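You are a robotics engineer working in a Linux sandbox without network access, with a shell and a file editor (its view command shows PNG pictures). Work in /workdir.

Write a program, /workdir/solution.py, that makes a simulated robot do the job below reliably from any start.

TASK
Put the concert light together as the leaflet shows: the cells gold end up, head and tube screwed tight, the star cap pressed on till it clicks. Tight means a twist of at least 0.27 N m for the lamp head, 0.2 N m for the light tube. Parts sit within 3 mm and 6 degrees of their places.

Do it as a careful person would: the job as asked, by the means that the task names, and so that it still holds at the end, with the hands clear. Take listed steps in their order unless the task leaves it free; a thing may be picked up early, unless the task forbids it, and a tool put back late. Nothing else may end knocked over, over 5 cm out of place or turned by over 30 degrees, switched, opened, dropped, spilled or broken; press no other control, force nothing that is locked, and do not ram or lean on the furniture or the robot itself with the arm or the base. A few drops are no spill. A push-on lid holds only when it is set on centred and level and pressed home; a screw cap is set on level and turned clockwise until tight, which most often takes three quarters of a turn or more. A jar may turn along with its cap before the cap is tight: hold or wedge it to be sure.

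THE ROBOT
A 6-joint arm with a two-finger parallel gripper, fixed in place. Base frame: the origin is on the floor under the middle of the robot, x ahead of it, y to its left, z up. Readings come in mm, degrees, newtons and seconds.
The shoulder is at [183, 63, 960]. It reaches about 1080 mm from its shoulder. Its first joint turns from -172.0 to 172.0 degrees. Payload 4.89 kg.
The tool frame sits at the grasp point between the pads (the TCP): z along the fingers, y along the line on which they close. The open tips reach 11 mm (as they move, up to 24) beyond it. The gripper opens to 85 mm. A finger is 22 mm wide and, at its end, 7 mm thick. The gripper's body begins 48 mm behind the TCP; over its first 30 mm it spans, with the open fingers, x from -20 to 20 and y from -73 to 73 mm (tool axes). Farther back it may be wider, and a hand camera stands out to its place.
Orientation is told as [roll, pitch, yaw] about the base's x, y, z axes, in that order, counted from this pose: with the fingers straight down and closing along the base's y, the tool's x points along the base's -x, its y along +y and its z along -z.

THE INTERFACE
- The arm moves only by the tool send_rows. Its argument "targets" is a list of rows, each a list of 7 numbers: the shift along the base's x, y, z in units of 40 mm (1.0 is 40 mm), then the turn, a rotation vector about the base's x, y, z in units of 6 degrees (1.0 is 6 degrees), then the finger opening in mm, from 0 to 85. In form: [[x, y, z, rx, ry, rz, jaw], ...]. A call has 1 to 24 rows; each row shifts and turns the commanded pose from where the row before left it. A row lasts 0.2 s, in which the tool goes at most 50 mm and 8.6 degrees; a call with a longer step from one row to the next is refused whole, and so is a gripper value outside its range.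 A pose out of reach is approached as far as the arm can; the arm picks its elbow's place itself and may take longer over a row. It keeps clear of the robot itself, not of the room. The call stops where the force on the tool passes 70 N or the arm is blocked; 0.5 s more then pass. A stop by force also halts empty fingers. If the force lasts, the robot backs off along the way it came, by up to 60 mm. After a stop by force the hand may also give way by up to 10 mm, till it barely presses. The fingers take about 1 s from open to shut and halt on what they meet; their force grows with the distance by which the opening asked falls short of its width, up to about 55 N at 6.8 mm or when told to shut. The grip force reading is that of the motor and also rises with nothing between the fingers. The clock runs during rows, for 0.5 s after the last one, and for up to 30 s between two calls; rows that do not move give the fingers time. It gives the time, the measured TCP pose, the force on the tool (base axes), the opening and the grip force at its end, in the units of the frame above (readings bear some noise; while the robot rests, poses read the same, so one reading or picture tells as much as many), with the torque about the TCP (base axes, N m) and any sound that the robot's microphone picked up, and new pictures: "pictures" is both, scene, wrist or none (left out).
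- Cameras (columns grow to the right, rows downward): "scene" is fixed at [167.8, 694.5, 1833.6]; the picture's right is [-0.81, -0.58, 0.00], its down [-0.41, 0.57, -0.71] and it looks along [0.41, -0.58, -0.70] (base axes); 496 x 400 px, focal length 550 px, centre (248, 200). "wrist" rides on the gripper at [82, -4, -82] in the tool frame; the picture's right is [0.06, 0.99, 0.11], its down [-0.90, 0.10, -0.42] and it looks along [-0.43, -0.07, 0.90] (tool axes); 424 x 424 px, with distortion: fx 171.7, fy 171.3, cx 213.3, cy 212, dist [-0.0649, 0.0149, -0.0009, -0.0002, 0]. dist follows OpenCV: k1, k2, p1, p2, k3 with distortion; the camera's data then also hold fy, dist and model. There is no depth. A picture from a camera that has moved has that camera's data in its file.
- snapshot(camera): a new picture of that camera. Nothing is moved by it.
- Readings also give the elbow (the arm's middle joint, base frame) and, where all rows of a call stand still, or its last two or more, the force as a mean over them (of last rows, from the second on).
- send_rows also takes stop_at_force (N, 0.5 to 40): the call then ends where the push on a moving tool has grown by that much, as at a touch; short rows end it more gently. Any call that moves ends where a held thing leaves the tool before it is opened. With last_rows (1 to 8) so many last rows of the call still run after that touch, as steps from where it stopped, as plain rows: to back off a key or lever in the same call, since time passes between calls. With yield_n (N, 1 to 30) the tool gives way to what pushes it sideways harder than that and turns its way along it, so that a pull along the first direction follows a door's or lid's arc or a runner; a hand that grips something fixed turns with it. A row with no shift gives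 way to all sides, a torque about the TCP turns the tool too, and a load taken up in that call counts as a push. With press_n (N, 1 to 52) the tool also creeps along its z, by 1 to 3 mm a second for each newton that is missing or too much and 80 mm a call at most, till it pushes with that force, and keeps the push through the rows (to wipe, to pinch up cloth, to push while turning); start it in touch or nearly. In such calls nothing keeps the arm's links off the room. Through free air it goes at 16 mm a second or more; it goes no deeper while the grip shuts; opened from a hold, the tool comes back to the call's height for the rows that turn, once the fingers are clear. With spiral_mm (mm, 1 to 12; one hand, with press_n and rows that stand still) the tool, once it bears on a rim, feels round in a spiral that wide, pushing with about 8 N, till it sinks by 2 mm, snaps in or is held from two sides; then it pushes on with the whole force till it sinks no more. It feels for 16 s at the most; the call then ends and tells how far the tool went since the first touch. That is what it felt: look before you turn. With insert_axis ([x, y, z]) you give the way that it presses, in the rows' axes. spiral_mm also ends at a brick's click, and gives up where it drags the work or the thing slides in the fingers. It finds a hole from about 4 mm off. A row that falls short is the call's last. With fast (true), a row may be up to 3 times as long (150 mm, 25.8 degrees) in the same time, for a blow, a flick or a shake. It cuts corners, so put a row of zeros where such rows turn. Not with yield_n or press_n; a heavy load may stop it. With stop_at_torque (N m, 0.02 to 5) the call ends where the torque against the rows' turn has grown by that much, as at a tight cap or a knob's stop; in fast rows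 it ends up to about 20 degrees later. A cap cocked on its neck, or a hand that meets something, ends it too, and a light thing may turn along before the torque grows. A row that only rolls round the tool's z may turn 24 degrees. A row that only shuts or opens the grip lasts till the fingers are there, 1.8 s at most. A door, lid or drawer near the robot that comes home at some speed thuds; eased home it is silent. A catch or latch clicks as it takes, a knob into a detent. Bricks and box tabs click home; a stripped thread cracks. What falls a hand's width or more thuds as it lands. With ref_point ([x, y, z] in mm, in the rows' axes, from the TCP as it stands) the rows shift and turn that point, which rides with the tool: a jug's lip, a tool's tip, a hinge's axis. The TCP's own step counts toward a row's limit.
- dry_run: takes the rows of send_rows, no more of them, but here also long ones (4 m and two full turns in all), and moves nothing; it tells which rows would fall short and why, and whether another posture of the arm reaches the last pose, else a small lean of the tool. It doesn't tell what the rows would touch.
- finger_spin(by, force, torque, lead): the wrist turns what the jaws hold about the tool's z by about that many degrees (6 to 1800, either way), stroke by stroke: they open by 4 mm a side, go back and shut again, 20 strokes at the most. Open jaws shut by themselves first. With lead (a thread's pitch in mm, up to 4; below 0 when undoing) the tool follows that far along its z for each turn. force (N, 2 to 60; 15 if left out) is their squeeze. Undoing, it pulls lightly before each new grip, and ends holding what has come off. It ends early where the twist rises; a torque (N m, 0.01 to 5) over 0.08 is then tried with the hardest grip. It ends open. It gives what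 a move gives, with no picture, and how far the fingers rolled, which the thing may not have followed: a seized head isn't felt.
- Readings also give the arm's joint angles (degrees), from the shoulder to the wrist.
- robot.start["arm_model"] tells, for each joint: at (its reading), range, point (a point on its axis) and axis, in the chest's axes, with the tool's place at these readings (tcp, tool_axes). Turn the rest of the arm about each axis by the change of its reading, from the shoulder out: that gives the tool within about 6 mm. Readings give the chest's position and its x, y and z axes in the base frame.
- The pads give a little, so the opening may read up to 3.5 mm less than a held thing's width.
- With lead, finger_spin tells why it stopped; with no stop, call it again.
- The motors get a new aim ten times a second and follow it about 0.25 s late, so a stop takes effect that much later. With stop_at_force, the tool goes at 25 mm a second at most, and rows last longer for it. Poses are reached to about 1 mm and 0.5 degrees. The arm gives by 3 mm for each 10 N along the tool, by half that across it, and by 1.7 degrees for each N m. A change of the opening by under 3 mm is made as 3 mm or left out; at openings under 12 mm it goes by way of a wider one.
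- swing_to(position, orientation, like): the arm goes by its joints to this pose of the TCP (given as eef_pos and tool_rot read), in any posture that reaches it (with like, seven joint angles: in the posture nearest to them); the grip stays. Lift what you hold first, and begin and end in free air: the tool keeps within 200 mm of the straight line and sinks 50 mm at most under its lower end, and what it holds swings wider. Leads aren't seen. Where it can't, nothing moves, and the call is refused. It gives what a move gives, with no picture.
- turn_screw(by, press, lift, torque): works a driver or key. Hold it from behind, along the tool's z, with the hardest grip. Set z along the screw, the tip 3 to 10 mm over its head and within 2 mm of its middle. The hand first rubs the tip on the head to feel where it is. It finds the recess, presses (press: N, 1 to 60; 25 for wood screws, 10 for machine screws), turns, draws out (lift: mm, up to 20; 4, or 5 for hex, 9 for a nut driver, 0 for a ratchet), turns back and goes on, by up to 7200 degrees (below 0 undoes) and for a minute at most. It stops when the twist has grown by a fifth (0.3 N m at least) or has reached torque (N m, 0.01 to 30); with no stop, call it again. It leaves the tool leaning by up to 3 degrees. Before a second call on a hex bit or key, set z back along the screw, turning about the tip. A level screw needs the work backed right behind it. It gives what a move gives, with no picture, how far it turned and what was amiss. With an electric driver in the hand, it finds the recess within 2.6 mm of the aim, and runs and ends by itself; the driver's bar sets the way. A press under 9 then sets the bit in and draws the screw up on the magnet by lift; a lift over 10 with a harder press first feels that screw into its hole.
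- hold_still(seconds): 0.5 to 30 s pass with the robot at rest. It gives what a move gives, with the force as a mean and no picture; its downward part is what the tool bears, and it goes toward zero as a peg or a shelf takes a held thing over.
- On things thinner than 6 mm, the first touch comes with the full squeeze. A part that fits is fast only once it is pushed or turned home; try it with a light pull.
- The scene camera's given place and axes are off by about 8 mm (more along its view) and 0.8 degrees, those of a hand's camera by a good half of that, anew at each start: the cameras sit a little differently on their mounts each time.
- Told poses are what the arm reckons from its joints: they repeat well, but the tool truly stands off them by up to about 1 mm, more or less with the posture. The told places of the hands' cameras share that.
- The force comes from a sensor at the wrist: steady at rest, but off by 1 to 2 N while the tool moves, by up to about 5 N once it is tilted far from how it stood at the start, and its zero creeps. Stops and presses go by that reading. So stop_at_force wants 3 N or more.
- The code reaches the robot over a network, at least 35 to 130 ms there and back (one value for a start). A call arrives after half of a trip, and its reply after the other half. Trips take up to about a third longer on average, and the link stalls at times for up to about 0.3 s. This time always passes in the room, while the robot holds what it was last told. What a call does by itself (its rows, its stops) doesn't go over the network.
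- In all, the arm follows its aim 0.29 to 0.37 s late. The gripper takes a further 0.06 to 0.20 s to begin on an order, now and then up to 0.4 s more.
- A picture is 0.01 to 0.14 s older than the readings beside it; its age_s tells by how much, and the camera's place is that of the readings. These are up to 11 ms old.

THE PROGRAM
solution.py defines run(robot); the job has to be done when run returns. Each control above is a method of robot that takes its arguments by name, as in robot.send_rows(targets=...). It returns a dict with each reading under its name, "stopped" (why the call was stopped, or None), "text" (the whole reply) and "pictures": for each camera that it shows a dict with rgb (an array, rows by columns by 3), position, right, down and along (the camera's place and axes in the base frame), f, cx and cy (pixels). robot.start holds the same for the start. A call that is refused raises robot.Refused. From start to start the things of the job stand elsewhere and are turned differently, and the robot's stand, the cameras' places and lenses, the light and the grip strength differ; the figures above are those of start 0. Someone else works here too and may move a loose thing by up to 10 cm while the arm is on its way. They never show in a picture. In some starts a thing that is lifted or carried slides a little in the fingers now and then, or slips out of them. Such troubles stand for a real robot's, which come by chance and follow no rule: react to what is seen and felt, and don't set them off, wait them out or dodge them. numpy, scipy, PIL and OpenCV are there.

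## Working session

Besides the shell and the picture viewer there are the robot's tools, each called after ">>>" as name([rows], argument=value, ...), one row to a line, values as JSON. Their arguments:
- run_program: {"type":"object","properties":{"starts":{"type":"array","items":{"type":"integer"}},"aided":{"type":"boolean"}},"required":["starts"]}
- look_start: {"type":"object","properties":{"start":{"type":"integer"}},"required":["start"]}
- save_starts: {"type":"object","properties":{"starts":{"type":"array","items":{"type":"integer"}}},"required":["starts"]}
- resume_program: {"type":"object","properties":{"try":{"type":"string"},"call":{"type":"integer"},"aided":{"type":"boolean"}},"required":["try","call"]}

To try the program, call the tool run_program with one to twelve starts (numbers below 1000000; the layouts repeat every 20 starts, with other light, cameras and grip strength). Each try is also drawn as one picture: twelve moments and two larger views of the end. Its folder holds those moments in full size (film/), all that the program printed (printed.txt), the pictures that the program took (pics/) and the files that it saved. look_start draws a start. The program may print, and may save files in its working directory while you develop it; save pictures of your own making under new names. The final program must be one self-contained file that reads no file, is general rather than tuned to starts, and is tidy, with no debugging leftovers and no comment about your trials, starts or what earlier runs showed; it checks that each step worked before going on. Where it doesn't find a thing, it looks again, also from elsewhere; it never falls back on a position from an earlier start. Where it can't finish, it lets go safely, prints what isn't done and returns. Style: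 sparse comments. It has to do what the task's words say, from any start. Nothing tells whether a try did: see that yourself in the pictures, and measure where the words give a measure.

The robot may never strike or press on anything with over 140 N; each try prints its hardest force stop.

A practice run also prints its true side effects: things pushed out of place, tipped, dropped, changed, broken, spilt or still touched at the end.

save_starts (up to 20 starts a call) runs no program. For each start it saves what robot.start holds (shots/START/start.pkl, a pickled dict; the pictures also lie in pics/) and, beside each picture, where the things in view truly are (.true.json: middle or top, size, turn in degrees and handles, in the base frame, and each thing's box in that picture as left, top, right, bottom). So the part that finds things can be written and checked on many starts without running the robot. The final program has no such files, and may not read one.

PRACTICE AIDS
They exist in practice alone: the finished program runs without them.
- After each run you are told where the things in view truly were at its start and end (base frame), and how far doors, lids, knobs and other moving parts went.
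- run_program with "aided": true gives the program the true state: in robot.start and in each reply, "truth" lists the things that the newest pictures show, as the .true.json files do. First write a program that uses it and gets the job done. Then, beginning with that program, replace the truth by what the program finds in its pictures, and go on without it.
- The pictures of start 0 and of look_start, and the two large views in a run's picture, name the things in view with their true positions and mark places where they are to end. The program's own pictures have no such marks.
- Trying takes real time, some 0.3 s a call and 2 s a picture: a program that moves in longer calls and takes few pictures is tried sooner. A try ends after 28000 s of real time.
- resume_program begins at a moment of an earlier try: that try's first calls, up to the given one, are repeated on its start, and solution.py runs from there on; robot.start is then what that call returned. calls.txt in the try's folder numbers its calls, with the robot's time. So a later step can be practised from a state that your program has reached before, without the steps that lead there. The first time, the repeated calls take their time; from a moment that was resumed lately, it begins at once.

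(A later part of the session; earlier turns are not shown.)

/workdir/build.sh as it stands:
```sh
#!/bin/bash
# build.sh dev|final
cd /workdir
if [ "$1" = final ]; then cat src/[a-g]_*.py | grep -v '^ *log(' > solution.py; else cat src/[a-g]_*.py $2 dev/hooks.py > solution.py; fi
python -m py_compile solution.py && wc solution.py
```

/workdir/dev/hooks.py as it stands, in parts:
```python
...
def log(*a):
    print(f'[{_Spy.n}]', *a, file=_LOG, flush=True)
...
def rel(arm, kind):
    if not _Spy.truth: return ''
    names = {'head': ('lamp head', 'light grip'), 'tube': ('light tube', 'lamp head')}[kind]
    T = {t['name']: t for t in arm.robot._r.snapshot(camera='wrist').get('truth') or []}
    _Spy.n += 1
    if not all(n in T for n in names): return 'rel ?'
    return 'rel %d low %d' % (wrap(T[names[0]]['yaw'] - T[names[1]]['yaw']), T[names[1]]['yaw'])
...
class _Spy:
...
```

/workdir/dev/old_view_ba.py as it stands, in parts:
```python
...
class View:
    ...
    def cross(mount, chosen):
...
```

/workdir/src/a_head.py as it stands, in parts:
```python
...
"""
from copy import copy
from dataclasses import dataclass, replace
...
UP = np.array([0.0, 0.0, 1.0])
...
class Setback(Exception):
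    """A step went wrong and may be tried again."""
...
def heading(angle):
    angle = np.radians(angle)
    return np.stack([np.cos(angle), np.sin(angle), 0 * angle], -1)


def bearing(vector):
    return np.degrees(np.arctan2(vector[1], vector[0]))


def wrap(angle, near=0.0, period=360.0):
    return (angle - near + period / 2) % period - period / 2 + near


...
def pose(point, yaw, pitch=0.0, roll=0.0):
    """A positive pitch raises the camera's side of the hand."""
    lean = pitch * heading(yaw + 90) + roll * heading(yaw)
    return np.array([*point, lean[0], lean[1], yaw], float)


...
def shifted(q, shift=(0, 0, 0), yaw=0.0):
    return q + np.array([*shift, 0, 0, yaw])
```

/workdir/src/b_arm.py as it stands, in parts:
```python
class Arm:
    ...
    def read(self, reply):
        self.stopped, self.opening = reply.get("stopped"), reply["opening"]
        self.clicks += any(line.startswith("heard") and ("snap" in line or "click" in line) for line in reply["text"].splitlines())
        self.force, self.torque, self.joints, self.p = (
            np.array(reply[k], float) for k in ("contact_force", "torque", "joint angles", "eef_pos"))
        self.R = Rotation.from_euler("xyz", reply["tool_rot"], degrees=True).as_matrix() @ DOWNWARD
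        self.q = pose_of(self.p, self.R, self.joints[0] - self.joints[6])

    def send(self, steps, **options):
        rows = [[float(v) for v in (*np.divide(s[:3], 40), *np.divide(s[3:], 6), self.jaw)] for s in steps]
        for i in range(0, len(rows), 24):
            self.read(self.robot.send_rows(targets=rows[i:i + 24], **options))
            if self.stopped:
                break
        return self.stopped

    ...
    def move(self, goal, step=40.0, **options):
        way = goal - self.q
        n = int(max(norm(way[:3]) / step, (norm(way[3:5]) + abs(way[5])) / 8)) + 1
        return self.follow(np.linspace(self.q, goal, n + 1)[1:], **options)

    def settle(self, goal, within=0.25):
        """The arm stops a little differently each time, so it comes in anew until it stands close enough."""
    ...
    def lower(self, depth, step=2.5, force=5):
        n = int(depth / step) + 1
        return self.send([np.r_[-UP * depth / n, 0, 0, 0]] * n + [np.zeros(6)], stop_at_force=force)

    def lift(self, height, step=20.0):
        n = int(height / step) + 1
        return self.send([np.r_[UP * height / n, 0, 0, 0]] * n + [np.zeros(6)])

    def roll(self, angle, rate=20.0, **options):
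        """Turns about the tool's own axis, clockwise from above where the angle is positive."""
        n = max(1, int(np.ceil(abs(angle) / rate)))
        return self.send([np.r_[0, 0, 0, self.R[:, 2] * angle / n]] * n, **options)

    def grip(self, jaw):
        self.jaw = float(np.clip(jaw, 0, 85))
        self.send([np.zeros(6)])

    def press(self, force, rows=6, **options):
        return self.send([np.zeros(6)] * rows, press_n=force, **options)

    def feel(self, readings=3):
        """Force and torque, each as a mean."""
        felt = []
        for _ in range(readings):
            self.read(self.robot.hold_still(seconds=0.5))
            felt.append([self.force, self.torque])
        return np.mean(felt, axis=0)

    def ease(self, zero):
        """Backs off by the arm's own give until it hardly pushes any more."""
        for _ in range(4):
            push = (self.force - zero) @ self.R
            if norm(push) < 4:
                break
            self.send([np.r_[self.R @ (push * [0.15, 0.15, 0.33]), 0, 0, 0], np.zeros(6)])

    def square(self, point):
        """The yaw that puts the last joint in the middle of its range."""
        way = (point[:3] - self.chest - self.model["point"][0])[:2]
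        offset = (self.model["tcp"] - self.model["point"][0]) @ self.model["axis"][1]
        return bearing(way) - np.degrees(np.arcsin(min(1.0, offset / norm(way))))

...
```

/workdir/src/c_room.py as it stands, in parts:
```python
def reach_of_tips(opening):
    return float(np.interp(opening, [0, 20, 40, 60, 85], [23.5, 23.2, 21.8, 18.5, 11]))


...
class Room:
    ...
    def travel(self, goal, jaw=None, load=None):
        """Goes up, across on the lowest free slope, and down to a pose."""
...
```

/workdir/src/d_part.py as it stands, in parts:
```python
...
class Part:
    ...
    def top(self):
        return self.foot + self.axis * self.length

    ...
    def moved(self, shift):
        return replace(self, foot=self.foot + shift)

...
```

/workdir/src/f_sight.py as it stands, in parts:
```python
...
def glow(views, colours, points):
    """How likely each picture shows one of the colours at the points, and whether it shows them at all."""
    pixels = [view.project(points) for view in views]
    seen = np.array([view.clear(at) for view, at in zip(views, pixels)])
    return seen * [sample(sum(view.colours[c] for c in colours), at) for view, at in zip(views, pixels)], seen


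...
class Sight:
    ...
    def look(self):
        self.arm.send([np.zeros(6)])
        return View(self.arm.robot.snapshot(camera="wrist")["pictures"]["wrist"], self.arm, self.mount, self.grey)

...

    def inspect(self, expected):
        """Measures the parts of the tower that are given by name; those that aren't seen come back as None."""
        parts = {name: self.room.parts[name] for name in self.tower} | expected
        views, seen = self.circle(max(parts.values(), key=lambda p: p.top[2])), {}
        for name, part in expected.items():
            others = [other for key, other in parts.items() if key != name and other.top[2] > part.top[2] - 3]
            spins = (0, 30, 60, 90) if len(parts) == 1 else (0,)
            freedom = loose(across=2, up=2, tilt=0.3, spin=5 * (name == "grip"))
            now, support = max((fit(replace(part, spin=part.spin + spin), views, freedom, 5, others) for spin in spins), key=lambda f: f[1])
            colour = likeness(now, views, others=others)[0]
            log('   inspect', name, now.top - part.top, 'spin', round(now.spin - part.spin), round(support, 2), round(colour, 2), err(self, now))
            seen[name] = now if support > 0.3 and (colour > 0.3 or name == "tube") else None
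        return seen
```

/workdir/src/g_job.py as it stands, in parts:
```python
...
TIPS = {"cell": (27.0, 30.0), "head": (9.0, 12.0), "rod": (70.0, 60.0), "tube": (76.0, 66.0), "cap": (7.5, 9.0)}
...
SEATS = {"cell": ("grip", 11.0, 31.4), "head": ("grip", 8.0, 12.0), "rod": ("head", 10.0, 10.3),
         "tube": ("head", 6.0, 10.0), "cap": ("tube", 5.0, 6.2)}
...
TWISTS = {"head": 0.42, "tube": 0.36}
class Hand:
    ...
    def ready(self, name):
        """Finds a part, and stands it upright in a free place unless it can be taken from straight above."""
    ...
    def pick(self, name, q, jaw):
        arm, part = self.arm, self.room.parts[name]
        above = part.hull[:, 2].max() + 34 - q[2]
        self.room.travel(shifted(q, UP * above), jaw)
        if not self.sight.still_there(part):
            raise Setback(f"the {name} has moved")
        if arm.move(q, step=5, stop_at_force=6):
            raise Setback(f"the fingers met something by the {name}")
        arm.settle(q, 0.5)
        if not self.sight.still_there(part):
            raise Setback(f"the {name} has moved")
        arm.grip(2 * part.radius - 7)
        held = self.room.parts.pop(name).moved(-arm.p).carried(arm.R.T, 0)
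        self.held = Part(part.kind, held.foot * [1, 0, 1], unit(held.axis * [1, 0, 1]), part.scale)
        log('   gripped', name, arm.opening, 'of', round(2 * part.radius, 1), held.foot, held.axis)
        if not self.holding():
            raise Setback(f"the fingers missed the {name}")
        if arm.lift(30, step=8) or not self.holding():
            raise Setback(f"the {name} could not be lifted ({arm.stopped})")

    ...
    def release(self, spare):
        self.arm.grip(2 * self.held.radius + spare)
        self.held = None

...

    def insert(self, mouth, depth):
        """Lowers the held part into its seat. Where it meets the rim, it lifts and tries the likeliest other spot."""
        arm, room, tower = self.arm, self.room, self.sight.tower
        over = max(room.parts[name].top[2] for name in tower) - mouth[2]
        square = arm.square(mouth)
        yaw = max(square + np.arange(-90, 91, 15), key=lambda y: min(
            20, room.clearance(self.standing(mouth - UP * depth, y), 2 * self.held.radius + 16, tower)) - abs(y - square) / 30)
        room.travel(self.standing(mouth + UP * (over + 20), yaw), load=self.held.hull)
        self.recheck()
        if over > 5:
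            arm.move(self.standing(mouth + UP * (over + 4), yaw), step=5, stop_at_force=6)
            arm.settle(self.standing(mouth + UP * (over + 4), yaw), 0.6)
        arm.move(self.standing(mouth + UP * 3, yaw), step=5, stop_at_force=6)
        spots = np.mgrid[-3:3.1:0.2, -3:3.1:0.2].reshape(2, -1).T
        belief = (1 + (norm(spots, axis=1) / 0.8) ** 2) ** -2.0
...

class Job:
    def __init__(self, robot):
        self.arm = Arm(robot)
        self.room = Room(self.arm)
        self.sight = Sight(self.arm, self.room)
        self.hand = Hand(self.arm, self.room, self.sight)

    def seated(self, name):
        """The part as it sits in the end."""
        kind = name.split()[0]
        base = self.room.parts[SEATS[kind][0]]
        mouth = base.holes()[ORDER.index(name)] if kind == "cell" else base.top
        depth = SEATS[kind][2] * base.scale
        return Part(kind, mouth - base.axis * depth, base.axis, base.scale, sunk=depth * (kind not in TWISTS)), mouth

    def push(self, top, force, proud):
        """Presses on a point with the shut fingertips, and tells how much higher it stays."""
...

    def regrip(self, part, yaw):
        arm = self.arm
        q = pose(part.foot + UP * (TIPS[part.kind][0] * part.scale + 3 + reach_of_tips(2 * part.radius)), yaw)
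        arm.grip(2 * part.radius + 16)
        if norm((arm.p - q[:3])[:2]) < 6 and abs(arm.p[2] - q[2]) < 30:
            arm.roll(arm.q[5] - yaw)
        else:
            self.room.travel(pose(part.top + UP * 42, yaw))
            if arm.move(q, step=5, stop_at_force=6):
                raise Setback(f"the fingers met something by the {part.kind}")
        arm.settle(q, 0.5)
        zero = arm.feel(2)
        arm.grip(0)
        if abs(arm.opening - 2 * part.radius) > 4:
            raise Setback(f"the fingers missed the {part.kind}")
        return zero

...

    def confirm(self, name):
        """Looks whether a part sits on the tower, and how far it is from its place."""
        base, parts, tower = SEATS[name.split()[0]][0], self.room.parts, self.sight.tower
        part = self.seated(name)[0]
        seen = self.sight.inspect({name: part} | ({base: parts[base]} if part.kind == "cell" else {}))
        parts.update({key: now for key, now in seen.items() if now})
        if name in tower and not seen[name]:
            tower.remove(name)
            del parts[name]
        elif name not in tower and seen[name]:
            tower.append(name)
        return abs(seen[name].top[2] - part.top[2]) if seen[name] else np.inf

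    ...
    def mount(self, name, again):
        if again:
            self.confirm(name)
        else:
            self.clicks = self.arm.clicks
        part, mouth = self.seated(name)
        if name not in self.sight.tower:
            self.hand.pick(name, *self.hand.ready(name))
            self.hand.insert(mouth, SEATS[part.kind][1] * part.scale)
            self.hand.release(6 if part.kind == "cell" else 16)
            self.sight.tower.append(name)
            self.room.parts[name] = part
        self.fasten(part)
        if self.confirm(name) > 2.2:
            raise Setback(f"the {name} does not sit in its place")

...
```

```bash
cd /workdir && cp -r src src_052 && python - <<'E'
p='src/g_job.py'; s=open(p).read()
a=s.index("    def regrip(self, part, yaw):"); b=s.index("    def confirm(self, name):")
new_job='''    def place(self, name, phase=None):
        part, mouth = self.seated(name)
        self.hand.insert(mouth, SEATS[part.kind][1] * part.scale, phase)
        self.hand.release(6 if part.kind == "cell" else 16)
        self.sight.tower.append(name)
        self.room.parts[name] = part

    def restart(self, thread, phase):
        """Takes the head off and sets it on again, turned by that angle against the cells."""
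        arm = self.arm
        thread.undo()
        self.room.parts["head"] = thread.part.moved(UP * 4 * thread.part.scale)
        self.hand.take("head", 25)
        above = arm.q
        if arm.move(shifted(above, 9 * arm.R[:, 1]), step=1.5, stop_at_force=4):
            arm.move(above)
            arm.lower(27)
            self.hand.release(16)
            self.room.parts["head"] = thread.part
            raise Setback("the head did not come off")
        self.sight.tower.remove("head")
        arm.move(shifted(above, UP * 40 - 20 * arm.R[:, 0]), step=10)
        self.place("head", self.sight.spin_of_cells(self.seated("cell 1")[0]) + phase - thread.lead)

    def fasten(self, part):
        if part.kind in TWISTS:
            # At most angles the head rides up on the cells and springs back, short of its stop.
            thread, phase = Thread(self.arm, self.room, part), self.arm.q[5] - self.room.parts["grip"].spin
            for k in range(1, 15):
                thread.run_down()
                if thread.tighten(probe=part.kind == "head" and k < 14):
                    break
                self.restart(thread, phase + 18.5 * k)
            self.arm.grip(2 * part.radius + 20)
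            self.arm.lift(50)
        elif part.kind == "cap":
            self.push(part.top, 52, 6)
            if self.arm.clicks == self.clicks:
                raise Setback("the cap did not click")
        elif abs(self.push(part.top, 12, 22 if part.kind == "cell" else 6)) > 3:
            raise Setback(f"the {part.kind} is not down in its seat")

'''
s=s[:a]+new_job+s[b:]
thread='''class Thread:
    """Screws a part onto the tower. The grip is loose in its block, so it is pressed or wedged there meanwhile."""

    def __init__(self, arm, room, part):
        self.arm, self.room, self.part = arm, room, part
        self.press, self.strokes = 22, 0
        self.lead = 0.0  # how far the part is turned against the hand

    def regrip(self, offset):
        arm, part, before = self.arm, self.part, self.arm.q[5]
        yaw = arm.square(part.foot) + offset
        q = pose(part.foot + UP * (TIPS[part.kind][0] * part.scale + 3 + reach_of_tips(2 * part.radius)), yaw)
        arm.grip(2 * part.radius + 16)
        if norm((arm.p - q[:3])[:2]) < 6 and abs(arm.p[2] - q[2]) < 30:
            arm.roll(arm.q[5] - yaw)
        else:
            self.room.travel(pose(part.top + UP * 42, yaw))
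            if arm.move(q, step=5, stop_at_force=6):
                raise Setback(f"the fingers met something by the {part.kind}")
        arm.settle(q, 0.5)
        zero = arm.feel(2)
        arm.grip(0)
        if abs(arm.opening - 2 * part.radius) > 4:
            raise Setback(f"the fingers missed the {part.kind}")
        self.lead += before - arm.q[5]
        return zero

    def stroke(self, angle):
        """One sweep of the wrist. Tells the twist at its end and how far the hand sank."""
        arm, zero = self.arm, self.regrip(angle / 2)
        arm.press(self.press)
        height = arm.p[2]
        arm.roll(angle, 15, press_n=self.press)
        twist, sunk = (zero[1] - arm.torque) @ arm.R[:, 2], height - arm.p[2]
        log('   stroke', self.part.kind, angle, round(sunk, 1), 'tw', round(twist, 2), rel(arm, self.part.kind))
        if sunk > 4:
            self.press = max(12, self.press - 5)
        arm.ease(zero[0])
        return twist, sunk

    @contextmanager
    def wedged(self, moment):
        """Leans the tower with that moment; gives a function that turns the part and tells the twist."""
        arm, zero = self.arm, self.regrip(60)
        home, pivot, axis = arm.p, np.r_[self.part.foot[:2], self.room.table + 18], heading(arm.q[5] + 165)

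        def twist(angle):
            for _ in range(14):
                felt = np.cross(arm.p - pivot, zero[0] - arm.force) / 1000 + zero[1] - arm.torque
                if felt @ axis > moment or norm(arm.q[3:5]) > 9:
                    break
                arm.send([np.r_[0, 0, 0, axis * 0.8], np.zeros(6)], ref_point=list(pivot - arm.p), press_n=10)
            arm.roll(angle, 3, press_n=10)
            log('     twist', angle, round((zero[1] - arm.torque) @ arm.R[:, 2], 2), 'lean', round(norm(arm.q[3:5]), 1), rel(arm, self.part.kind))
            return (zero[1] - arm.torque) @ arm.R[:, 2]

        log('   wedge', self.part.kind, moment)
        yield twist
        arm.move(pose(home, arm.q[5]), step=4)
        arm.ease(zero[0])

    def run_down(self):
        for self.strokes in range(1, 7):
            twist, sunk = self.stroke(300)
            if self.strokes > 2 and (twist > 0.11 or abs(sunk) < 0.45):
                break

    def tighten(self, probe):
        """Twists the part against its stop. With probe it is also turned back a little: False tells that it gave way."""
        for moment in (1.3, 1.5, 1.7, 1.9):
            with self.wedged(moment) as twist:
                if any(twist(4) > 0.3 for _ in range(10)):
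                    for _ in range(2):
                        if probe and min(twist(-4), twist(-4)) > -0.16:
                            return False
                        felt = [twist(4) for _ in range(6)]
                        if max(felt) > 0.7:
                            break
                    if sorted(felt)[-2] > TWISTS[self.part.kind]:
                        return True
            self.stroke(300)
        raise Setback(f"the {self.part.kind} did not come tight")

    def undo(self):
        with self.wedged(1.5) as twist:
            for _ in range(4):
                twist(-12)
        for _ in range(self.strokes + 1):
            self.stroke(-300)
        self.regrip(0)


'''
s=s.replace("class Job:", thread+"class Job:")
s=s.replace('''        part, mouth = self.seated(name)
        if name not in self.sight.tower:
            self.hand.pick(name, *self.hand.ready(name))
            self.hand.insert(mouth, SEATS[part.kind][1] * part.scale)
            self.hand.release(6 if part.kind == "cell" else 16)
            self.sight.tower.append(name)
            self.room.parts[name] = part
        self.fasten(part)
''','''        if name not in self.sight.tower:
            self.hand.pick(name, *self.hand.ready(name))
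            self.place(name)
        self.fasten(self.seated(name)[0])
''')
s=s.replace('''            raise Setback(f"the {name} has moved")
        arm.grip(2 * part.radius - 7)
''','''            raise Setback(f"the {name} has moved")
        self.take(name, 30)

    def take(self, name, height):
        arm, part = self.arm, self.room.parts[name]
        arm.grip(2 * part.radius - 7)
''').replace("if arm.lift(30, step=8) or not","if arm.lift(height, step=8) or not")
s=s.replace("def insert(self, mouth, depth):","def insert(self, mouth, depth, phase):").replace('''        yaw = max(square + np.arange(-90, 91, 15), key=lambda y: min(
''','''        yaws = square + np.arange(-90, 91, 15) if phase is None else [wrap(phase, square, 120)]
        yaw = max(yaws, key=lambda y: min(
''')
s=s.replace("        self.sight.tower.append(name)\n        self.room.parts[name] = part\n","        self.sight.tower.append(name)\n        self.room.parts[name] = part\n        log('   placed', name, rel(self.arm, name) if name in TWISTS else '')\n")
open(p,'w').write(s)
p='src/a_head.py'; s=open(p).read()
s=s.replace("from copy import copy","from contextlib import contextmanager\nfrom copy import copy")
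open(p,'w').write(s)
p='src/f_sight.py'; s=open(p).read()
s=s.replace('''    def inspect(self, expected):''','''    def spin_of_cells(self, cell):
        """How the grip is turned, by the gold ends of the cells in it."""
        angles, radii = np.mgrid[0:360:4.0, 6:12:1.0]
        ring = np.r_[self.room.parts["grip"].top[:2], cell.top[2] - 2] + heading(angles) * radii[..., None] * cell.scale
        gold = glow([self.look()], ["gold"], ring)[0][0]
        log('   spin', round(bearing((gold[..., None] * heading(3 * angles)).sum((0, 1))) / 3), 'true', [wrap(t['yaw'] + 90, 0, 120) for t in _Spy.truth or [] if t['name'] == 'light grip'])
        return bearing((gold[..., None] * heading(3 * angles)).sum((0, 1))) / 3

    def inspect(self, expected):''')
open(p,'w').write(s)
E
./build.sh dev
cat > dev/tw.py <<'E'
import sys,re,glob
for d in sorted(sum([glob.glob(f'/workdir/runs/{a}*') for a in sys.argv[1:]],[])):
    print('==',d.split('/')[-1]); line=''
    for l in open(d+'/log.txt'):
        l=l.replace('np.float64',''); w=l.split()
        if len(w)<2: continue
        if w[1]=='placed' and w[2] in('head','tube'):
            print(line); line=f'{w[0]} {w[2]} {w[4] if len(w)>4 else ""}: '
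        elif w[1]=='stroke': line+=('>' if w[3]=='300' else '<')
        elif w[1]=='wedge': line+=' W'
        elif w[1]=='twist' and w[2]!='-12': line+=' %s%s:%d'%('r' if w[2][0]=='-' else '', (int(w[7])%120 if len(w)>7 and w[7]!='?' else ''), round(100*float(w[3])))
        elif w[1]=='spin': line+=' '+' '.join(w[1:])
        elif w[1]=='SETBACK': line+=' !'+l.strip()
    print(line)
E
```

```text
 1263  7674 63178 solution.py
```

>>> run_program(starts=[14,1,2,6], aided=true)

```text
start 14: the program ran to its end; ended at 1484 s after 1022 calls; force stops 0; side effects: none; picture: runs/090_start14/film.png
truly, at the start (base frame, mm): slim cell middle [594.0, 123.0, 763.0], turned -158.0 degrees; slim cell middle [584.0, 84.0, 763.0], turned 25.0 degrees; slim cell middle [575.0, 44.0, 763.0], turned -166.0 degrees; glitter rod middle [565.0, 3.0, 789.0], turned -123.0 degrees; lamp head middle [634.0, -183.0, 759.0], turned -23.0 degrees; light tube middle [527.0, -177.0, 753.0], turned -66.0 degrees; star cap middle [674.0, -302.0, 746.0], turned -13.0 degrees; light grip middle [630.0, -48.0, 787.0], turned -87.0 degrees
truly, at the end (base frame, mm): glitter rod middle [630.0, -48.0, 903.0], turned 156.0 degrees; lamp head middle [630.0, -48.0, 842.0], turned 82.0 degrees; light tube middle [630.0, -48.0, 909.0], turned -172.0 degrees; star cap middle [630.0, -48.0, 968.0], turned 6.0 degrees; light grip middle [630.0, -48.0, 787.0], turned -106.0 degrees; leaflet middle [788.0, 77.0, 869.0], turned -84.0 degrees; cell holder middle [580.0, 64.0, 748.0], turned -103.0 degrees
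The concert light is put together.

start 1: the program ran to its end; ended at 2838 s after 2043 calls; force stops 0; side effects: none; picture: runs/090_start1/film.png
truly, at the start (base frame, mm): slim cell middle [597.0, -21.0, 763.0], turned -106.0 degrees; slim cell middle [587.0, -59.0, 763.0], turned 20.0 degrees; slim cell middle [577.0, -98.0, 763.0], turned -147.0 degrees; glitter rod middle [566.0, -138.0, 788.0], turned 76.0 degrees; lamp head middle [624.0, -408.0, 759.0], turned 118.0 degrees; light tube middle [524.0, -487.0, 753.0], turned 123.0 degrees; star cap middle [397.0, -414.0, 746.0], turned -70.0 degrees; light grip middle [540.0, -240.0, 786.0], turned -99.0 degrees
truly, at the end (base frame, mm): glitter rod middle [540.0, -240.0, 899.0], turned 178.0 degrees; lamp head middle [540.0, -240.0, 840.0], turned -145.0 degrees; light tube middle [540.0, -240.0, 906.0], turned -166.0 degrees; star cap middle [540.0, -240.0, 963.0], turned -48.0 degrees; light grip middle [540.0, -240.0, 786.0], turned 40.0 degrees; cell holder middle [582.0, -79.0, 748.0], turned -105.0 degrees; leaflet middle [819.0, -303.0, 861.0], turned -94.0 degrees
The concert light is put together.

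start 2: the program ran to its end; ended at 604 s after 412 calls; force stops 0; side effects: none; picture: runs/090_start2/film.png
truly, at the start (base frame, mm): slim cell middle [579.0, 42.0, 762.0], turned 1.0 degrees; slim cell middle [578.0, 4.0, 762.0], turned 156.0 degrees; slim cell middle [577.0, -35.0, 762.0], turned 39.0 degrees; glitter rod middle [577.0, -75.0, 786.0], turned -129.0 degrees; lamp head middle [649.0, -525.0, 758.0], turned -30.0 degrees; light tube middle [496.0, -355.0, 752.0], turned -91.0 degrees; star cap middle [350.0, -586.0, 745.0], turned 6.0 degrees; light grip middle [559.0, -268.0, 784.0], turned -96.0 degrees
truly, at the end (base frame, mm): slim cell middle [579.0, 42.0, 762.0], turned 1.0 degrees; slim cell middle [578.0, 4.0, 762.0], turned 156.0 degrees; slim cell middle [577.0, -35.0, 762.0], turned 39.0 degrees; glitter rod middle [577.0, -75.0, 786.0], turned -129.0 degrees; lamp head middle [649.0, -525.0, 758.0], turned -30.0 degrees; light tube middle [482.0, -421.0, 788.0], turned 32.0 degrees; star cap middle [350.0, -586.0, 745.0], turned 6.0 degrees; light grip middle [559.0, -268.0, 784.0], turned -96.0 degrees; leaflet middle [772.0, -204.0, 863.0], turned -97.0 degrees
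Setback: the grip and the lamp head were not both found.
Setback: the tube was not found.
Setback: the tube was not found.
Setback: the tube was not found.
Setback: the tube was not found.
Not done: cell 1, cell 2, cell 3, head, rod, tube, cap

start 6: the program ran to its end; ended at 605 s after 385 calls; force stops 0; side effects: none; picture: runs/090_start6/film.png
truly, at the start (base frame, mm): slim cell middle [566.0, -13.0, 761.0], turned -122.0 degrees; slim cell middle [544.0, -45.0, 761.0], turned 80.0 degrees; slim cell middle [523.0, -78.0, 761.0], turned 67.0 degrees; glitter rod middle [500.0, -113.0, 786.0], turned 98.0 degrees; lamp head middle [820.0, -413.0, 757.0], turned 82.0 degrees; light tube middle [583.0, -546.0, 752.0], turned -43.0 degrees; star cap middle [526.0, -254.0, 744.0], turned -48.0 degrees
truly, at the end (base frame, mm): slim cell middle [566.0, -13.0, 761.0], turned -122.0 degrees; slim cell middle [544.0, -45.0, 761.0], turned 80.0 degrees; slim cell middle [523.0, -78.0, 761.0], turned 67.0 degrees; glitter rod middle [500.0, -113.0, 786.0], turned 98.0 degrees; lamp head middle [820.0, -413.0, 757.0], turned 82.0 degrees; light tube middle [524.0, -500.0, 789.0], turned 32.0 degrees; star cap middle [526.0, -254.0, 744.0], turned -48.0 degrees
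Setback: the tube was not found.
Setback: the tube was not found.
Setback: the tube was not found.
Setback: the tube was not found.
Setback: found no free way for the arm.
Not done: cell 1, cell 2, cell 3, head, rod, tube, cap
```

```bash
cd /workdir; python dev/tw.py 090; tail -n 3 runs/090*/printed.txt
```

```text
== 090_start1

[262] head -137: >>>> W 39:1 36:10 35:6 34:10 32:24 30:30 28:25 27:28 26:26 27:23> W 25:11 23:5 21:15 19:27 17:34 r22:3 r24:-4 W<<<<< spin -32 true [-30.0]
[515] head -2: >>>> W 59:13 58:10 57:9 54:23 52:25 48:15 45:25 42:33 r45:4 r49:0 W<<<<< spin 32 true [29.0]
[722] head 147: >>>> W 81:12 78:21 75:27 73:27 72:25 72:20 71:33 r75:5 r79:-2 W<<<<< spin -32 true [-30.0]
[914] head -74: >>>> W 99:18 95:23 93:28 90:29 89:30 r93:6 r97:-6 W<<<<< spin 43 true [44.0]
[1096] head 66: >>>> W 117:12 114:23 111:26 110:25 109:21 108:20 107:20 106:43 r109:10 r112:0 W<<<<< spin -7 true [-10.0]
[1290] head -152: >>>> W 21:8 17:17 14:26 12:31 r16:5 r19:-2 W<<<<< spin -58 true [-56.0]
[1476] head -19: >>>> W 33:9 30:20 27:24 25:23 25:19 25:21 24:19 22:33 r25:1 r28:-7 W<<<<< spin 9 true [7.0]
[1667] head 123: >>>> W 63:10 62:3 60:4 59:16 56:28 56:44 r56:-17 r58:-21 56:23 55:57 56:35 55:20 55:32 56:57 r56:-12 r58:-29 56:19 55:53 55:40 56:21 56:17 55:46
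[1872] tube -75: >>>> W 112:0 110:15 108:15 105:15 103:22 100:8 98:50 98:44 98:39 98:46 98:53 98:55 98:58 98:33 98:30 98:63 98:79 98:49 98:23
== 090_start14

[275] head 77: >>> W 38:0 35:0 33:4 31:15 29:20 27:31 r30:7 r33:2 W<<<< spin -18 true [-15.0]
[460] head 90: >>>> W 51:1 47:3 44:6 41:11 39:16 39:14 37:30 r40:-1 r44:-12 W<<<<< spin 32 true [30.0]
[672] head -5: >>>> W 69:31 r72:-28 r76:-26 73:28 71:34 68:70 68:24 68:83 68:90
[864] tube -89: >>> W 113:13 110:6 108:6 106:10 105:15 106:31 106:44 105:52 106:44 106:27 105:38 106:62 106:57 106:49 106:43 105:51 106:64 106:61
== 090_start2
 ![18] SETBACK the grip and the lamp head were not both found ![143] SETBACK the tube was not found ![235] SETBACK the tube was not found ![327] SETBACK the tube was not found ![410] SETBACK the tube was not found
== 090_start6
 ![114] SETBACK the tube was not found ![197] SETBACK the tube was not found ![280] SETBACK the tube was not found ![363] SETBACK the tube was not found ![383] SETBACK found no free way for the arm
==> runs/090_start1/printed.txt <==
The concert light is put together.

==> runs/090_start14/printed.txt <==
The concert light is put together.

==> runs/090_start2/printed.txt <==
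Setback: the tube was not found.
Setback: the tube was not found.
Not done: cell 1, cell 2, cell 3, head, rod, tube, cap

==> runs/090_start6/printed.txt <==
Setback: the tube was not found.
Setback: found no free way for the arm.
Not done: cell 1, cell 2, cell 3, head, rod, tube, cap
```

```bash
cd /workdir && ls && wc -l src/*.py dev/*.py && cat src/a_head.py src/b_arm.py src/c_room.py src/d_part.py
```

```text
__pycache__
build.sh
dev
mk.sh
pics
runs
shots
solution.py
src
src_052
start0
    65 src/a_head.py
   115 src/b_arm.py
    76 src/c_room.py
   126 src/d_part.py
   170 src/e_view.py
   224 src/f_sight.py
   436 src/g_job.py
    72 dev/ba0.py
    65 dev/base.py
    13 dev/cal1.py
     5 dev/cal2.py
    33 dev/col1.py
    18 dev/crop.py
    31 dev/dims.py
    18 dev/fing0.py
    15 dev/fing1.py
    26 dev/fing2.py
     9 dev/fing3.py
    38 dev/fing4.py
    31 dev/fing5.py
    97 dev/headtest.py
    51 dev/hooks.py
    29 dev/ih1.py
    20 dev/layouts.py
    43 dev/lib.py
    15 dev/mont.py
   163 dev/old_view_ba.py
    14 dev/sc1.py
   100 dev/stub.py
    15 dev/summ.py
    41 dev/sur1.py
    16 dev/sur2.py
    28 dev/t1.py
    16 dev/t2.py
    21 dev/t3.py
    50 dev/t4.py
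    24 dev/t5.py
    21 dev/t6.py
    18 dev/turns.py
    14 dev/tw.py
    18 dev/tw1.py
    90 dev/undo.py
     5 dev/v1.py
     9 dev/v2.py
    10 dev/v3.py
     9 dev/v4.py
    12 dev/vis0.py
   155 dev/x.py
   151 dev/x_lib.py
    25 dev/x_t1.py
    28 dev/x_t2.py
    24 dev/z1.py
    15 dev/z2.py
    14 dev/z3.py
    18 dev/z4.py
  2965 total
"""Puts the concert light together: cells, lamp head, glitter rod, light tube, star cap.

Lengths are in mm, angles in degrees. A pose is (x, y, z, lean about x, lean about y, yaw).
"""
from contextlib import contextmanager
from copy import copy
from dataclasses import dataclass, replace
from functools import cached_property
from itertools import product

import cv2
import numpy as np
from numpy.linalg import norm
from scipy.spatial import cKDTree
from scipy.spatial.transform import Rotation

UP = np.array([0.0, 0.0, 1.0])
DOWNWARD = np.diag([-1.0, 1.0, -1.0])


class Setback(Exception):
    """A step went wrong and may be tried again."""


def turn(vector):
    return Rotation.from_rotvec(np.radians(vector)).as_matrix()


def heading(angle):
    angle = np.radians(angle)
    return np.stack([np.cos(angle), np.sin(angle), 0 * angle], -1)


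def bearing(vector):
    return np.degrees(np.arctan2(vector[1], vector[0]))


def wrap(angle, near=0.0, period=360.0):
    return (angle - near + period / 2) % period - period / 2 + near


def unit(vectors):
    return vectors / np.maximum(norm(vectors, axis=-1, keepdims=True), 1e-9)


def pose(point, yaw, pitch=0.0, roll=0.0):
    """A positive pitch raises the camera's side of the hand."""
    lean = pitch * heading(yaw + 90) + roll * heading(yaw)
    return np.array([*point, lean[0], lean[1], yaw], float)


def pose_of(point, R, near_yaw):
    side = np.cross(-UP, R[:, 2])
    lean = unit(side) * np.degrees(np.arctan2(norm(side), -R[2, 2]))
    return np.array([*point, lean[0], lean[1], wrap(bearing(-turn(-lean) @ R[:, 0]), near_yaw)])


def axes(q):
    return turn([q[3], q[4], 0]) @ turn(UP * q[5]) @ DOWNWARD


def shifted(q, shift=(0, 0, 0), yaw=0.0):
    return q + np.array([*shift, 0, 0, yaw])


class Arm:
    """Straight moves, touches and the arm's kinematics."""

    def __init__(self, robot):
        self.robot = robot
        self.model = {k: np.array(v, float) for k, v in robot.start["arm_model"].items()}
        self.chest = np.array(robot.start["chest position"], float)
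        self.jaw = min(85.0, robot.start["opening"])
        self.clicks = 0
        self.read(robot.start)

    def read(self, reply):
        self.stopped, self.opening = reply.get("stopped"), reply["opening"]
        self.clicks += any(line.startswith("heard") and ("snap" in line or "click" in line) for line in reply["text"].splitlines())
        self.force, self.torque, self.joints, self.p = (
            np.array(reply[k], float) for k in ("contact_force", "torque", "joint angles", "eef_pos"))
        self.R = Rotation.from_euler("xyz", reply["tool_rot"], degrees=True).as_matrix() @ DOWNWARD
        self.q = pose_of(self.p, self.R, self.joints[0] - self.joints[6])

    def send(self, steps, **options):
        rows = [[float(v) for v in (*np.divide(s[:3], 40), *np.divide(s[3:], 6), self.jaw)] for s in steps]
        for i in range(0, len(rows), 24):
            self.read(self.robot.send_rows(targets=rows[i:i + 24], **options))
            if self.stopped:
                break
        return self.stopped

    def follow(self, path, rest=1, **options):
        path = [self.q, *path]
        steps = [np.r_[b[:3] - a[:3], Rotation.from_matrix(axes(b) @ axes(a).T).as_rotvec(degrees=True)]
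                 for a, b in zip(path, path[1:])]
        return self.send(steps + [np.zeros(6)] * rest, **options)

    def move(self, goal, step=40.0, **options):
        way = goal - self.q
        n = int(max(norm(way[:3]) / step, (norm(way[3:5]) + abs(way[5])) / 8)) + 1
        return self.follow(np.linspace(self.q, goal, n + 1)[1:], **options)

    def settle(self, goal, within=0.25):
        """The arm stops a little differently each time, so it comes in anew until it stands close enough."""
        for k in range(1, 9):
            error = goal - self.q
            if norm(error[:2]) < within + 0.015 * k and abs(error[2]) < 0.8 and norm(error[3:5]) < 0.45:
                break
            aim = self.q + error / (1 if norm(error[:3]) > 1.2 else k)
            self.follow([shifted(aim, UP * 2 + heading(130.0 * k), 2), aim], rest=2)

    def lower(self, depth, step=2.5, force=5):
        n = int(depth / step) + 1
        return self.send([np.r_[-UP * depth / n, 0, 0, 0]] * n + [np.zeros(6)], stop_at_force=force)

    def lift(self, height, step=20.0):
        n = int(height / step) + 1
        return self.send([np.r_[UP * height / n, 0, 0, 0]] * n + [np.zeros(6)])

    def roll(self, angle, rate=20.0, **options):
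        """Turns about the tool's own axis, clockwise from above where the angle is positive."""
        n = max(1, int(np.ceil(abs(angle) / rate)))
        return self.send([np.r_[0, 0, 0, self.R[:, 2] * angle / n]] * n, **options)

    def grip(self, jaw):
        self.jaw = float(np.clip(jaw, 0, 85))
        self.send([np.zeros(6)])

    def press(self, force, rows=6, **options):
        return self.send([np.zeros(6)] * rows, press_n=force, **options)

    def feel(self, readings=3):
        """Force and torque, each as a mean."""
        felt = []
        for _ in range(readings):
            self.read(self.robot.hold_still(seconds=0.5))
            felt.append([self.force, self.torque])
        return np.mean(felt, axis=0)

    def ease(self, zero):
        """Backs off by the arm's own give until it hardly pushes any more."""
        for _ in range(4):
            push = (self.force - zero) @ self.R
            if norm(push) < 4:
                break
            self.send([np.r_[self.R @ (push * [0.15, 0.15, 0.33]), 0, 0, 0], np.zeros(6)])

    def square(self, point):
        """The yaw that puts the last joint in the middle of its range."""
        way = (point[:3] - self.chest - self.model["point"][0])[:2]
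        offset = (self.model["tcp"] - self.model["point"][0]) @ self.model["axis"][1]
        return bearing(way) - np.degrees(np.arcsin(min(1.0, offset / norm(way))))

    def chain(self, joints):
        R, t, points, spindles = np.eye(3), self.chest, [], []
        for point, axis, angle in zip(self.model["point"], self.model["axis"], joints - self.model["at"]):
            points.append(R @ point + t)
            spindles.append(R @ axis)
            R = R @ turn(axis * angle)
            t = points[-1] - R @ point
        return np.array(points), np.array(spindles), R @ self.model["tcp"] + t, R @ self.model["tool_axes"].T

    def posture(self, q):
        """The joints' places at a pose and the least room left in their ranges, or None if out of reach."""
        first = self.square(q)
        joints = np.array([first, 10, 0, 105, 115, 90, first - q[5]])
        for _ in range(30):
            points, spindles, p, R = self.chain(joints)
            error = np.r_[(q[:3] - p) / 300, Rotation.from_matrix(axes(q) @ R.T).as_rotvec()]
            if norm(error) < 0.003:
                room = np.minimum(joints - self.model["range"][:, 0], self.model["range"][:, 1] - joints)
                room[2] = 70 - abs(joints[5] - 90)
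                return points, room.min()
            J = np.r_[np.cross(spindles, p - points).T / 300, spindles.T]
            change = np.degrees(J.T @ np.linalg.solve(J @ J.T + 1e-3 * np.eye(6), error))
            joints = joints + change * min(1.0, 20 / np.abs(change).max())
        return None


def reach_of_tips(opening):
    return float(np.interp(opening, [0, 20, 40, 60, 85], [23.5, 23.2, 21.8, 18.5, 11]))


def hand_boxes(opening):
    """The least and greatest corners, in tool axes, of the fingers, their links, the palm, wrist and camera."""
    half, tip = opening / 2, reach_of_tips(opening)
    finger = [(-11, 11, half, half + 8, tip - 16, tip), (-13, 13, half, half + 17, tip - 38, tip - 16),
              (-20, 20, half, half + 34, -48, tip - 38)]
    boxes = np.array(finger + [(a, b, -d, -c, e, f) for a, b, c, d, e, f in finger]
                     + [(-20, 20, -73, 73, -80, -44), (-62, 42, -45, 45, -200, -72), (40, 112, -28, 28, -125, -64)])
    return boxes[:, 0::2], boxes[:, 1::2]


class Room:
    """What stands on the table, as points that the hand and arm keep away from."""

    def __init__(self, arm):
        self.arm = arm
        self.table = 0.0
        self.fixtures = {"floor": np.zeros((1, 3))}
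        self.parts = {}

    def cloud(self, ignore=()):
        return np.concatenate([*self.fixtures.values(), *(p.hull for name, p in self.parts.items() if name not in ignore)])

    def clearance(self, q, opening, ignore=(), load=None):
        R, (low, high) = axes(q), hand_boxes(opening)
        cloud = self.cloud(ignore)
        local = (cloud - q[:3]) @ R
        local = local[norm(local + [0, 0, 80], axis=1) < 200, None]
        gaps = [norm(np.maximum(0, np.maximum(low - local, local - high)), axis=2).min(initial=60),
                q[2] + np.minimum(low * R[2], high * R[2]).sum(1)[6:].min() - self.table]
        posture = self.arm.posture(q)
        if posture is None or posture[1] < 3:
            return -1.0
        elbow, wrist, offset = posture[0][3:6]
        centre = q[:3] - 242 * R[:, 2]
        links = np.concatenate([np.linspace(elbow, wrist, 10), np.linspace(wrist, offset, 4),
                                np.linspace(offset, centre, 4)])
        tree = cKDTree(cloud)
        gaps += [tree.query(links)[0].min() - 62, links[:, 2].min() - 62 - self.table]
        if load is not None:
            load = load @ R.T + q[:3]
            gaps += [tree.query(load)[0].min(), load[:, 2].min() - self.table]
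        return min(gaps)

    def lowest(self, poses, opening, gap, load=None):
        """By how much these poses have to be raised for all of them to keep that gap."""
        for rise in range(0, 400, 10):
            if all(self.clearance(shifted(q, UP * rise), opening, (), load) >= gap for q in poses):
                return rise
        raise Setback("found no free way for the arm")

    def travel(self, goal, jaw=None, load=None):
        """Goes up, across on the lowest free slope, and down to a pose."""
        arm = self.arm
        jaw = arm.jaw if jaw is None else jaw
        way = goal - arm.q
        share = np.linspace(0, 1, int(norm(way[:2]) / 20 + norm(way[3:]) / 12) + 2)
        path = arm.q + share[:, None] * way
        path[1:-1, 2] = np.maximum(path[1:-1, 2], self.table + 85)
        floor = path[:, 2] + [self.lowest([q], max(jaw, arm.opening), 14, load) for q in path]
        starts = floor[0] + np.arange(0, 400, 10)
        ends = np.max((floor[1:] - np.outer(starts, 1 - share[1:])) / share[1:], axis=1)
        k = np.argmin(starts + ends + 0.5 * abs(starts - ends))
        start, end = path[0], path[-1]
        start[2], end[2] = starts[k], ends[k]
        legs = [start] * bool(start[2] > arm.p[2] + 3) + [end] + [goal] * bool(end[2] > goal[2] + 0.5)
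        for leg in legs:
            if leg is end:
                arm.jaw = jaw
            if arm.move(leg, step=40 if load is None else 30):
                raise Setback(f"the arm was stopped on its way ({arm.stopped})")


# At scale 1, from the foot up: where each section ends, its radius and its colour.
SECTIONS = {"cell": [(32.7, 5.05, "green"), (43.0, 5.05, "gold")],
            "rod": [(95.0, 7.7, "purple")],
            "head": [(34.0, 18.85, "pink"), (44.0, 13.5, "grey")],
            "tube": [(16.2, 16.8, "grey"), (108.0, 16.8, "lilac")],
            "cap": [(6.2, 13.3, "pink"), (17.5, 16.7, "pink")],
            "grip": [(79.6, 16.5, "grey"), (90.0, 15.6, "black")]}
# The holes in a part's top: how many, how far off its axis, and their radius.
HOLES = {"grip": (3, 7.5, 5.35), "head": (1, 0.0, 8.2), "tube": (1, 0.0, 14.2)}


@dataclass
class Part:
    kind: str
    foot: np.ndarray
    axis: np.ndarray
    scale: float
    spin: float = 0.0
    sunk: float = 0.0

    @property
    def sections(self):
        ends = [0.0] + [s[0] * self.scale for s in SECTIONS[self.kind]]
        return [(a, b, s[1] * self.scale, s[2]) for a, b, s in zip(ends, ends[1:], SECTIONS[self.kind])]

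    @property
    def length(self):
        return self.sections[-1][1]

    @property
    def radius(self):
        return max(s[2] for s in self.sections)

    @property
    def top(self):
        return self.foot + self.axis * self.length

    @property
    def middle(self):
        return self.foot + self.axis * self.length / 2

    @property
    def lying(self):
        return abs(self.axis[2]) < 0.5

    @property
    def upright(self):
        return self.axis[2] > 0.5

    def around(self, angles):
        u = unit(np.cross(UP if self.lying else [0, 1, 0], self.axis))
        return heading(angles)[..., :2] @ [u, np.cross(self.axis, u)]

    def holes(self):
        count, off, _ = HOLES.get(self.kind, (0, 0, 0))
        return self.top + self.around(self.spin + 120.0 * np.arange(count)) * off * self.scale

    @cached_property
    def hull(self):
        ring = self.around(np.arange(0, 360, 20)) * self.radius
        return (np.linspace(self.foot, self.top, int(self.length / 7) + 2)[:, None] + ring).reshape(-1, 3)

    def overlaps(self, other):
        own, others = (np.linspace(p.foot, p.top, 9)[2:-2, :2] for p in (self, other))
        return norm(own[:, None] - others, axis=2).min() < 0.7 * (self.radius + other.radius)

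    def moved(self, shift):
        return replace(self, foot=self.foot + shift)

    def carried(self, R, p):
        return replace(self, foot=R @ self.foot + p, axis=R @ self.axis)

    def varied(self, change):
        """Shifted, tilted about its middle, spun and scaled."""
        axis, scale = turn(change[3:6]) @ self.axis, self.scale + change[7]
        foot = self.middle + change[:3] - axis * self.length / 2 * scale / self.scale
        return replace(self, foot=foot, axis=axis, scale=scale, spin=self.spin + change[6])

    def outline(self, eye):
        """Points on the rims and flanks as seen from there, and the way that the edge runs at each."""
        off = np.cross(self.axis, np.cross(eye - self.foot, self.axis))
        rims = [(centre, HOLES[self.kind][2] * self.scale) for centre in self.holes()]
        points, ways = [], []
        for a, b, radius, _ in self.sections:
            rims += [(self.foot + self.axis * h, radius) for h in (a, b)]
            near = min(0.9, radius / norm(off))
            heights = np.linspace(a, b, int((b - a) / self.scale / 2.5 + 2.1))[1:-1, None]
            for side in (-1, 1):
                out = near * unit(off) + side * np.sqrt(1 - near ** 2) * np.cross(self.axis, unit(off))
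                points.append(self.foot + radius * out + heights * self.axis)
                ways.append(self.axis + 0 * heights)
        for centre, radius in rims:
            out = self.around(np.linspace(0, 360, int(2 * radius / self.scale + 10.15), endpoint=False))
            points.append(centre + radius * out)
            ways.append(np.cross(self.axis, out))
        return np.concatenate(points), np.concatenate(ways)

    def covers(self, points, eye, margin):
        """For each section, which of the points it hides from the eye."""
        start, way = points - self.foot, unit(eye - points)
        height, climb = start @ self.axis, way @ self.axis + 1e-9
        start, way = start - np.outer(height, self.axis), way - np.outer(climb, self.axis)
        nearest = -(start * way).sum(1) / ((way * way).sum(1) + 1e-9)
        hidden = []
        for a, b, radius, _ in self.sections:
            low, high = np.sort([(max(a, self.sunk) - height) / climb, (b - height) / climb], axis=0)
            t = np.clip(nearest, np.maximum(low, 0), high)
            hidden.append((b > self.sunk) & (high > 0.3) & (norm(start + t[:, None] * way, axis=1) < radius + margin))
        return np.array(hidden)

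    def patches(self, eye):
        """Points across the part's picture and just round it, each with the section that shows there, or -1."""
        way = unit(self.middle - eye)
        across = unit(np.cross(way, self.axis))
        wide, long, step = self.radius + 6, self.radius + self.length / 2 + 6, np.sqrt(self.radius * self.length) / 8
        grid = np.mgrid[-wide:wide:step, -long:long:step].reshape(2, -1).T
        points = self.middle + grid @ [across, np.cross(way, across)]
        behind = eye + 3 * (points - eye)
        inside = self.covers(behind, eye, -0.8)
        farness = [abs((a + b) / 2 - (eye - self.foot) @ self.axis) for a, b, _, _ in self.sections]
        section = np.where(inside.any(0), np.where(inside.T, farness, np.inf).argmin(1), -1)
        gap = cKDTree(grid[section >= 0]).query(grid)[0]
        kept = (gap == 0) | (abs(gap - 3 - step) <= step / 2)
        return points[kept], section[kept]
```

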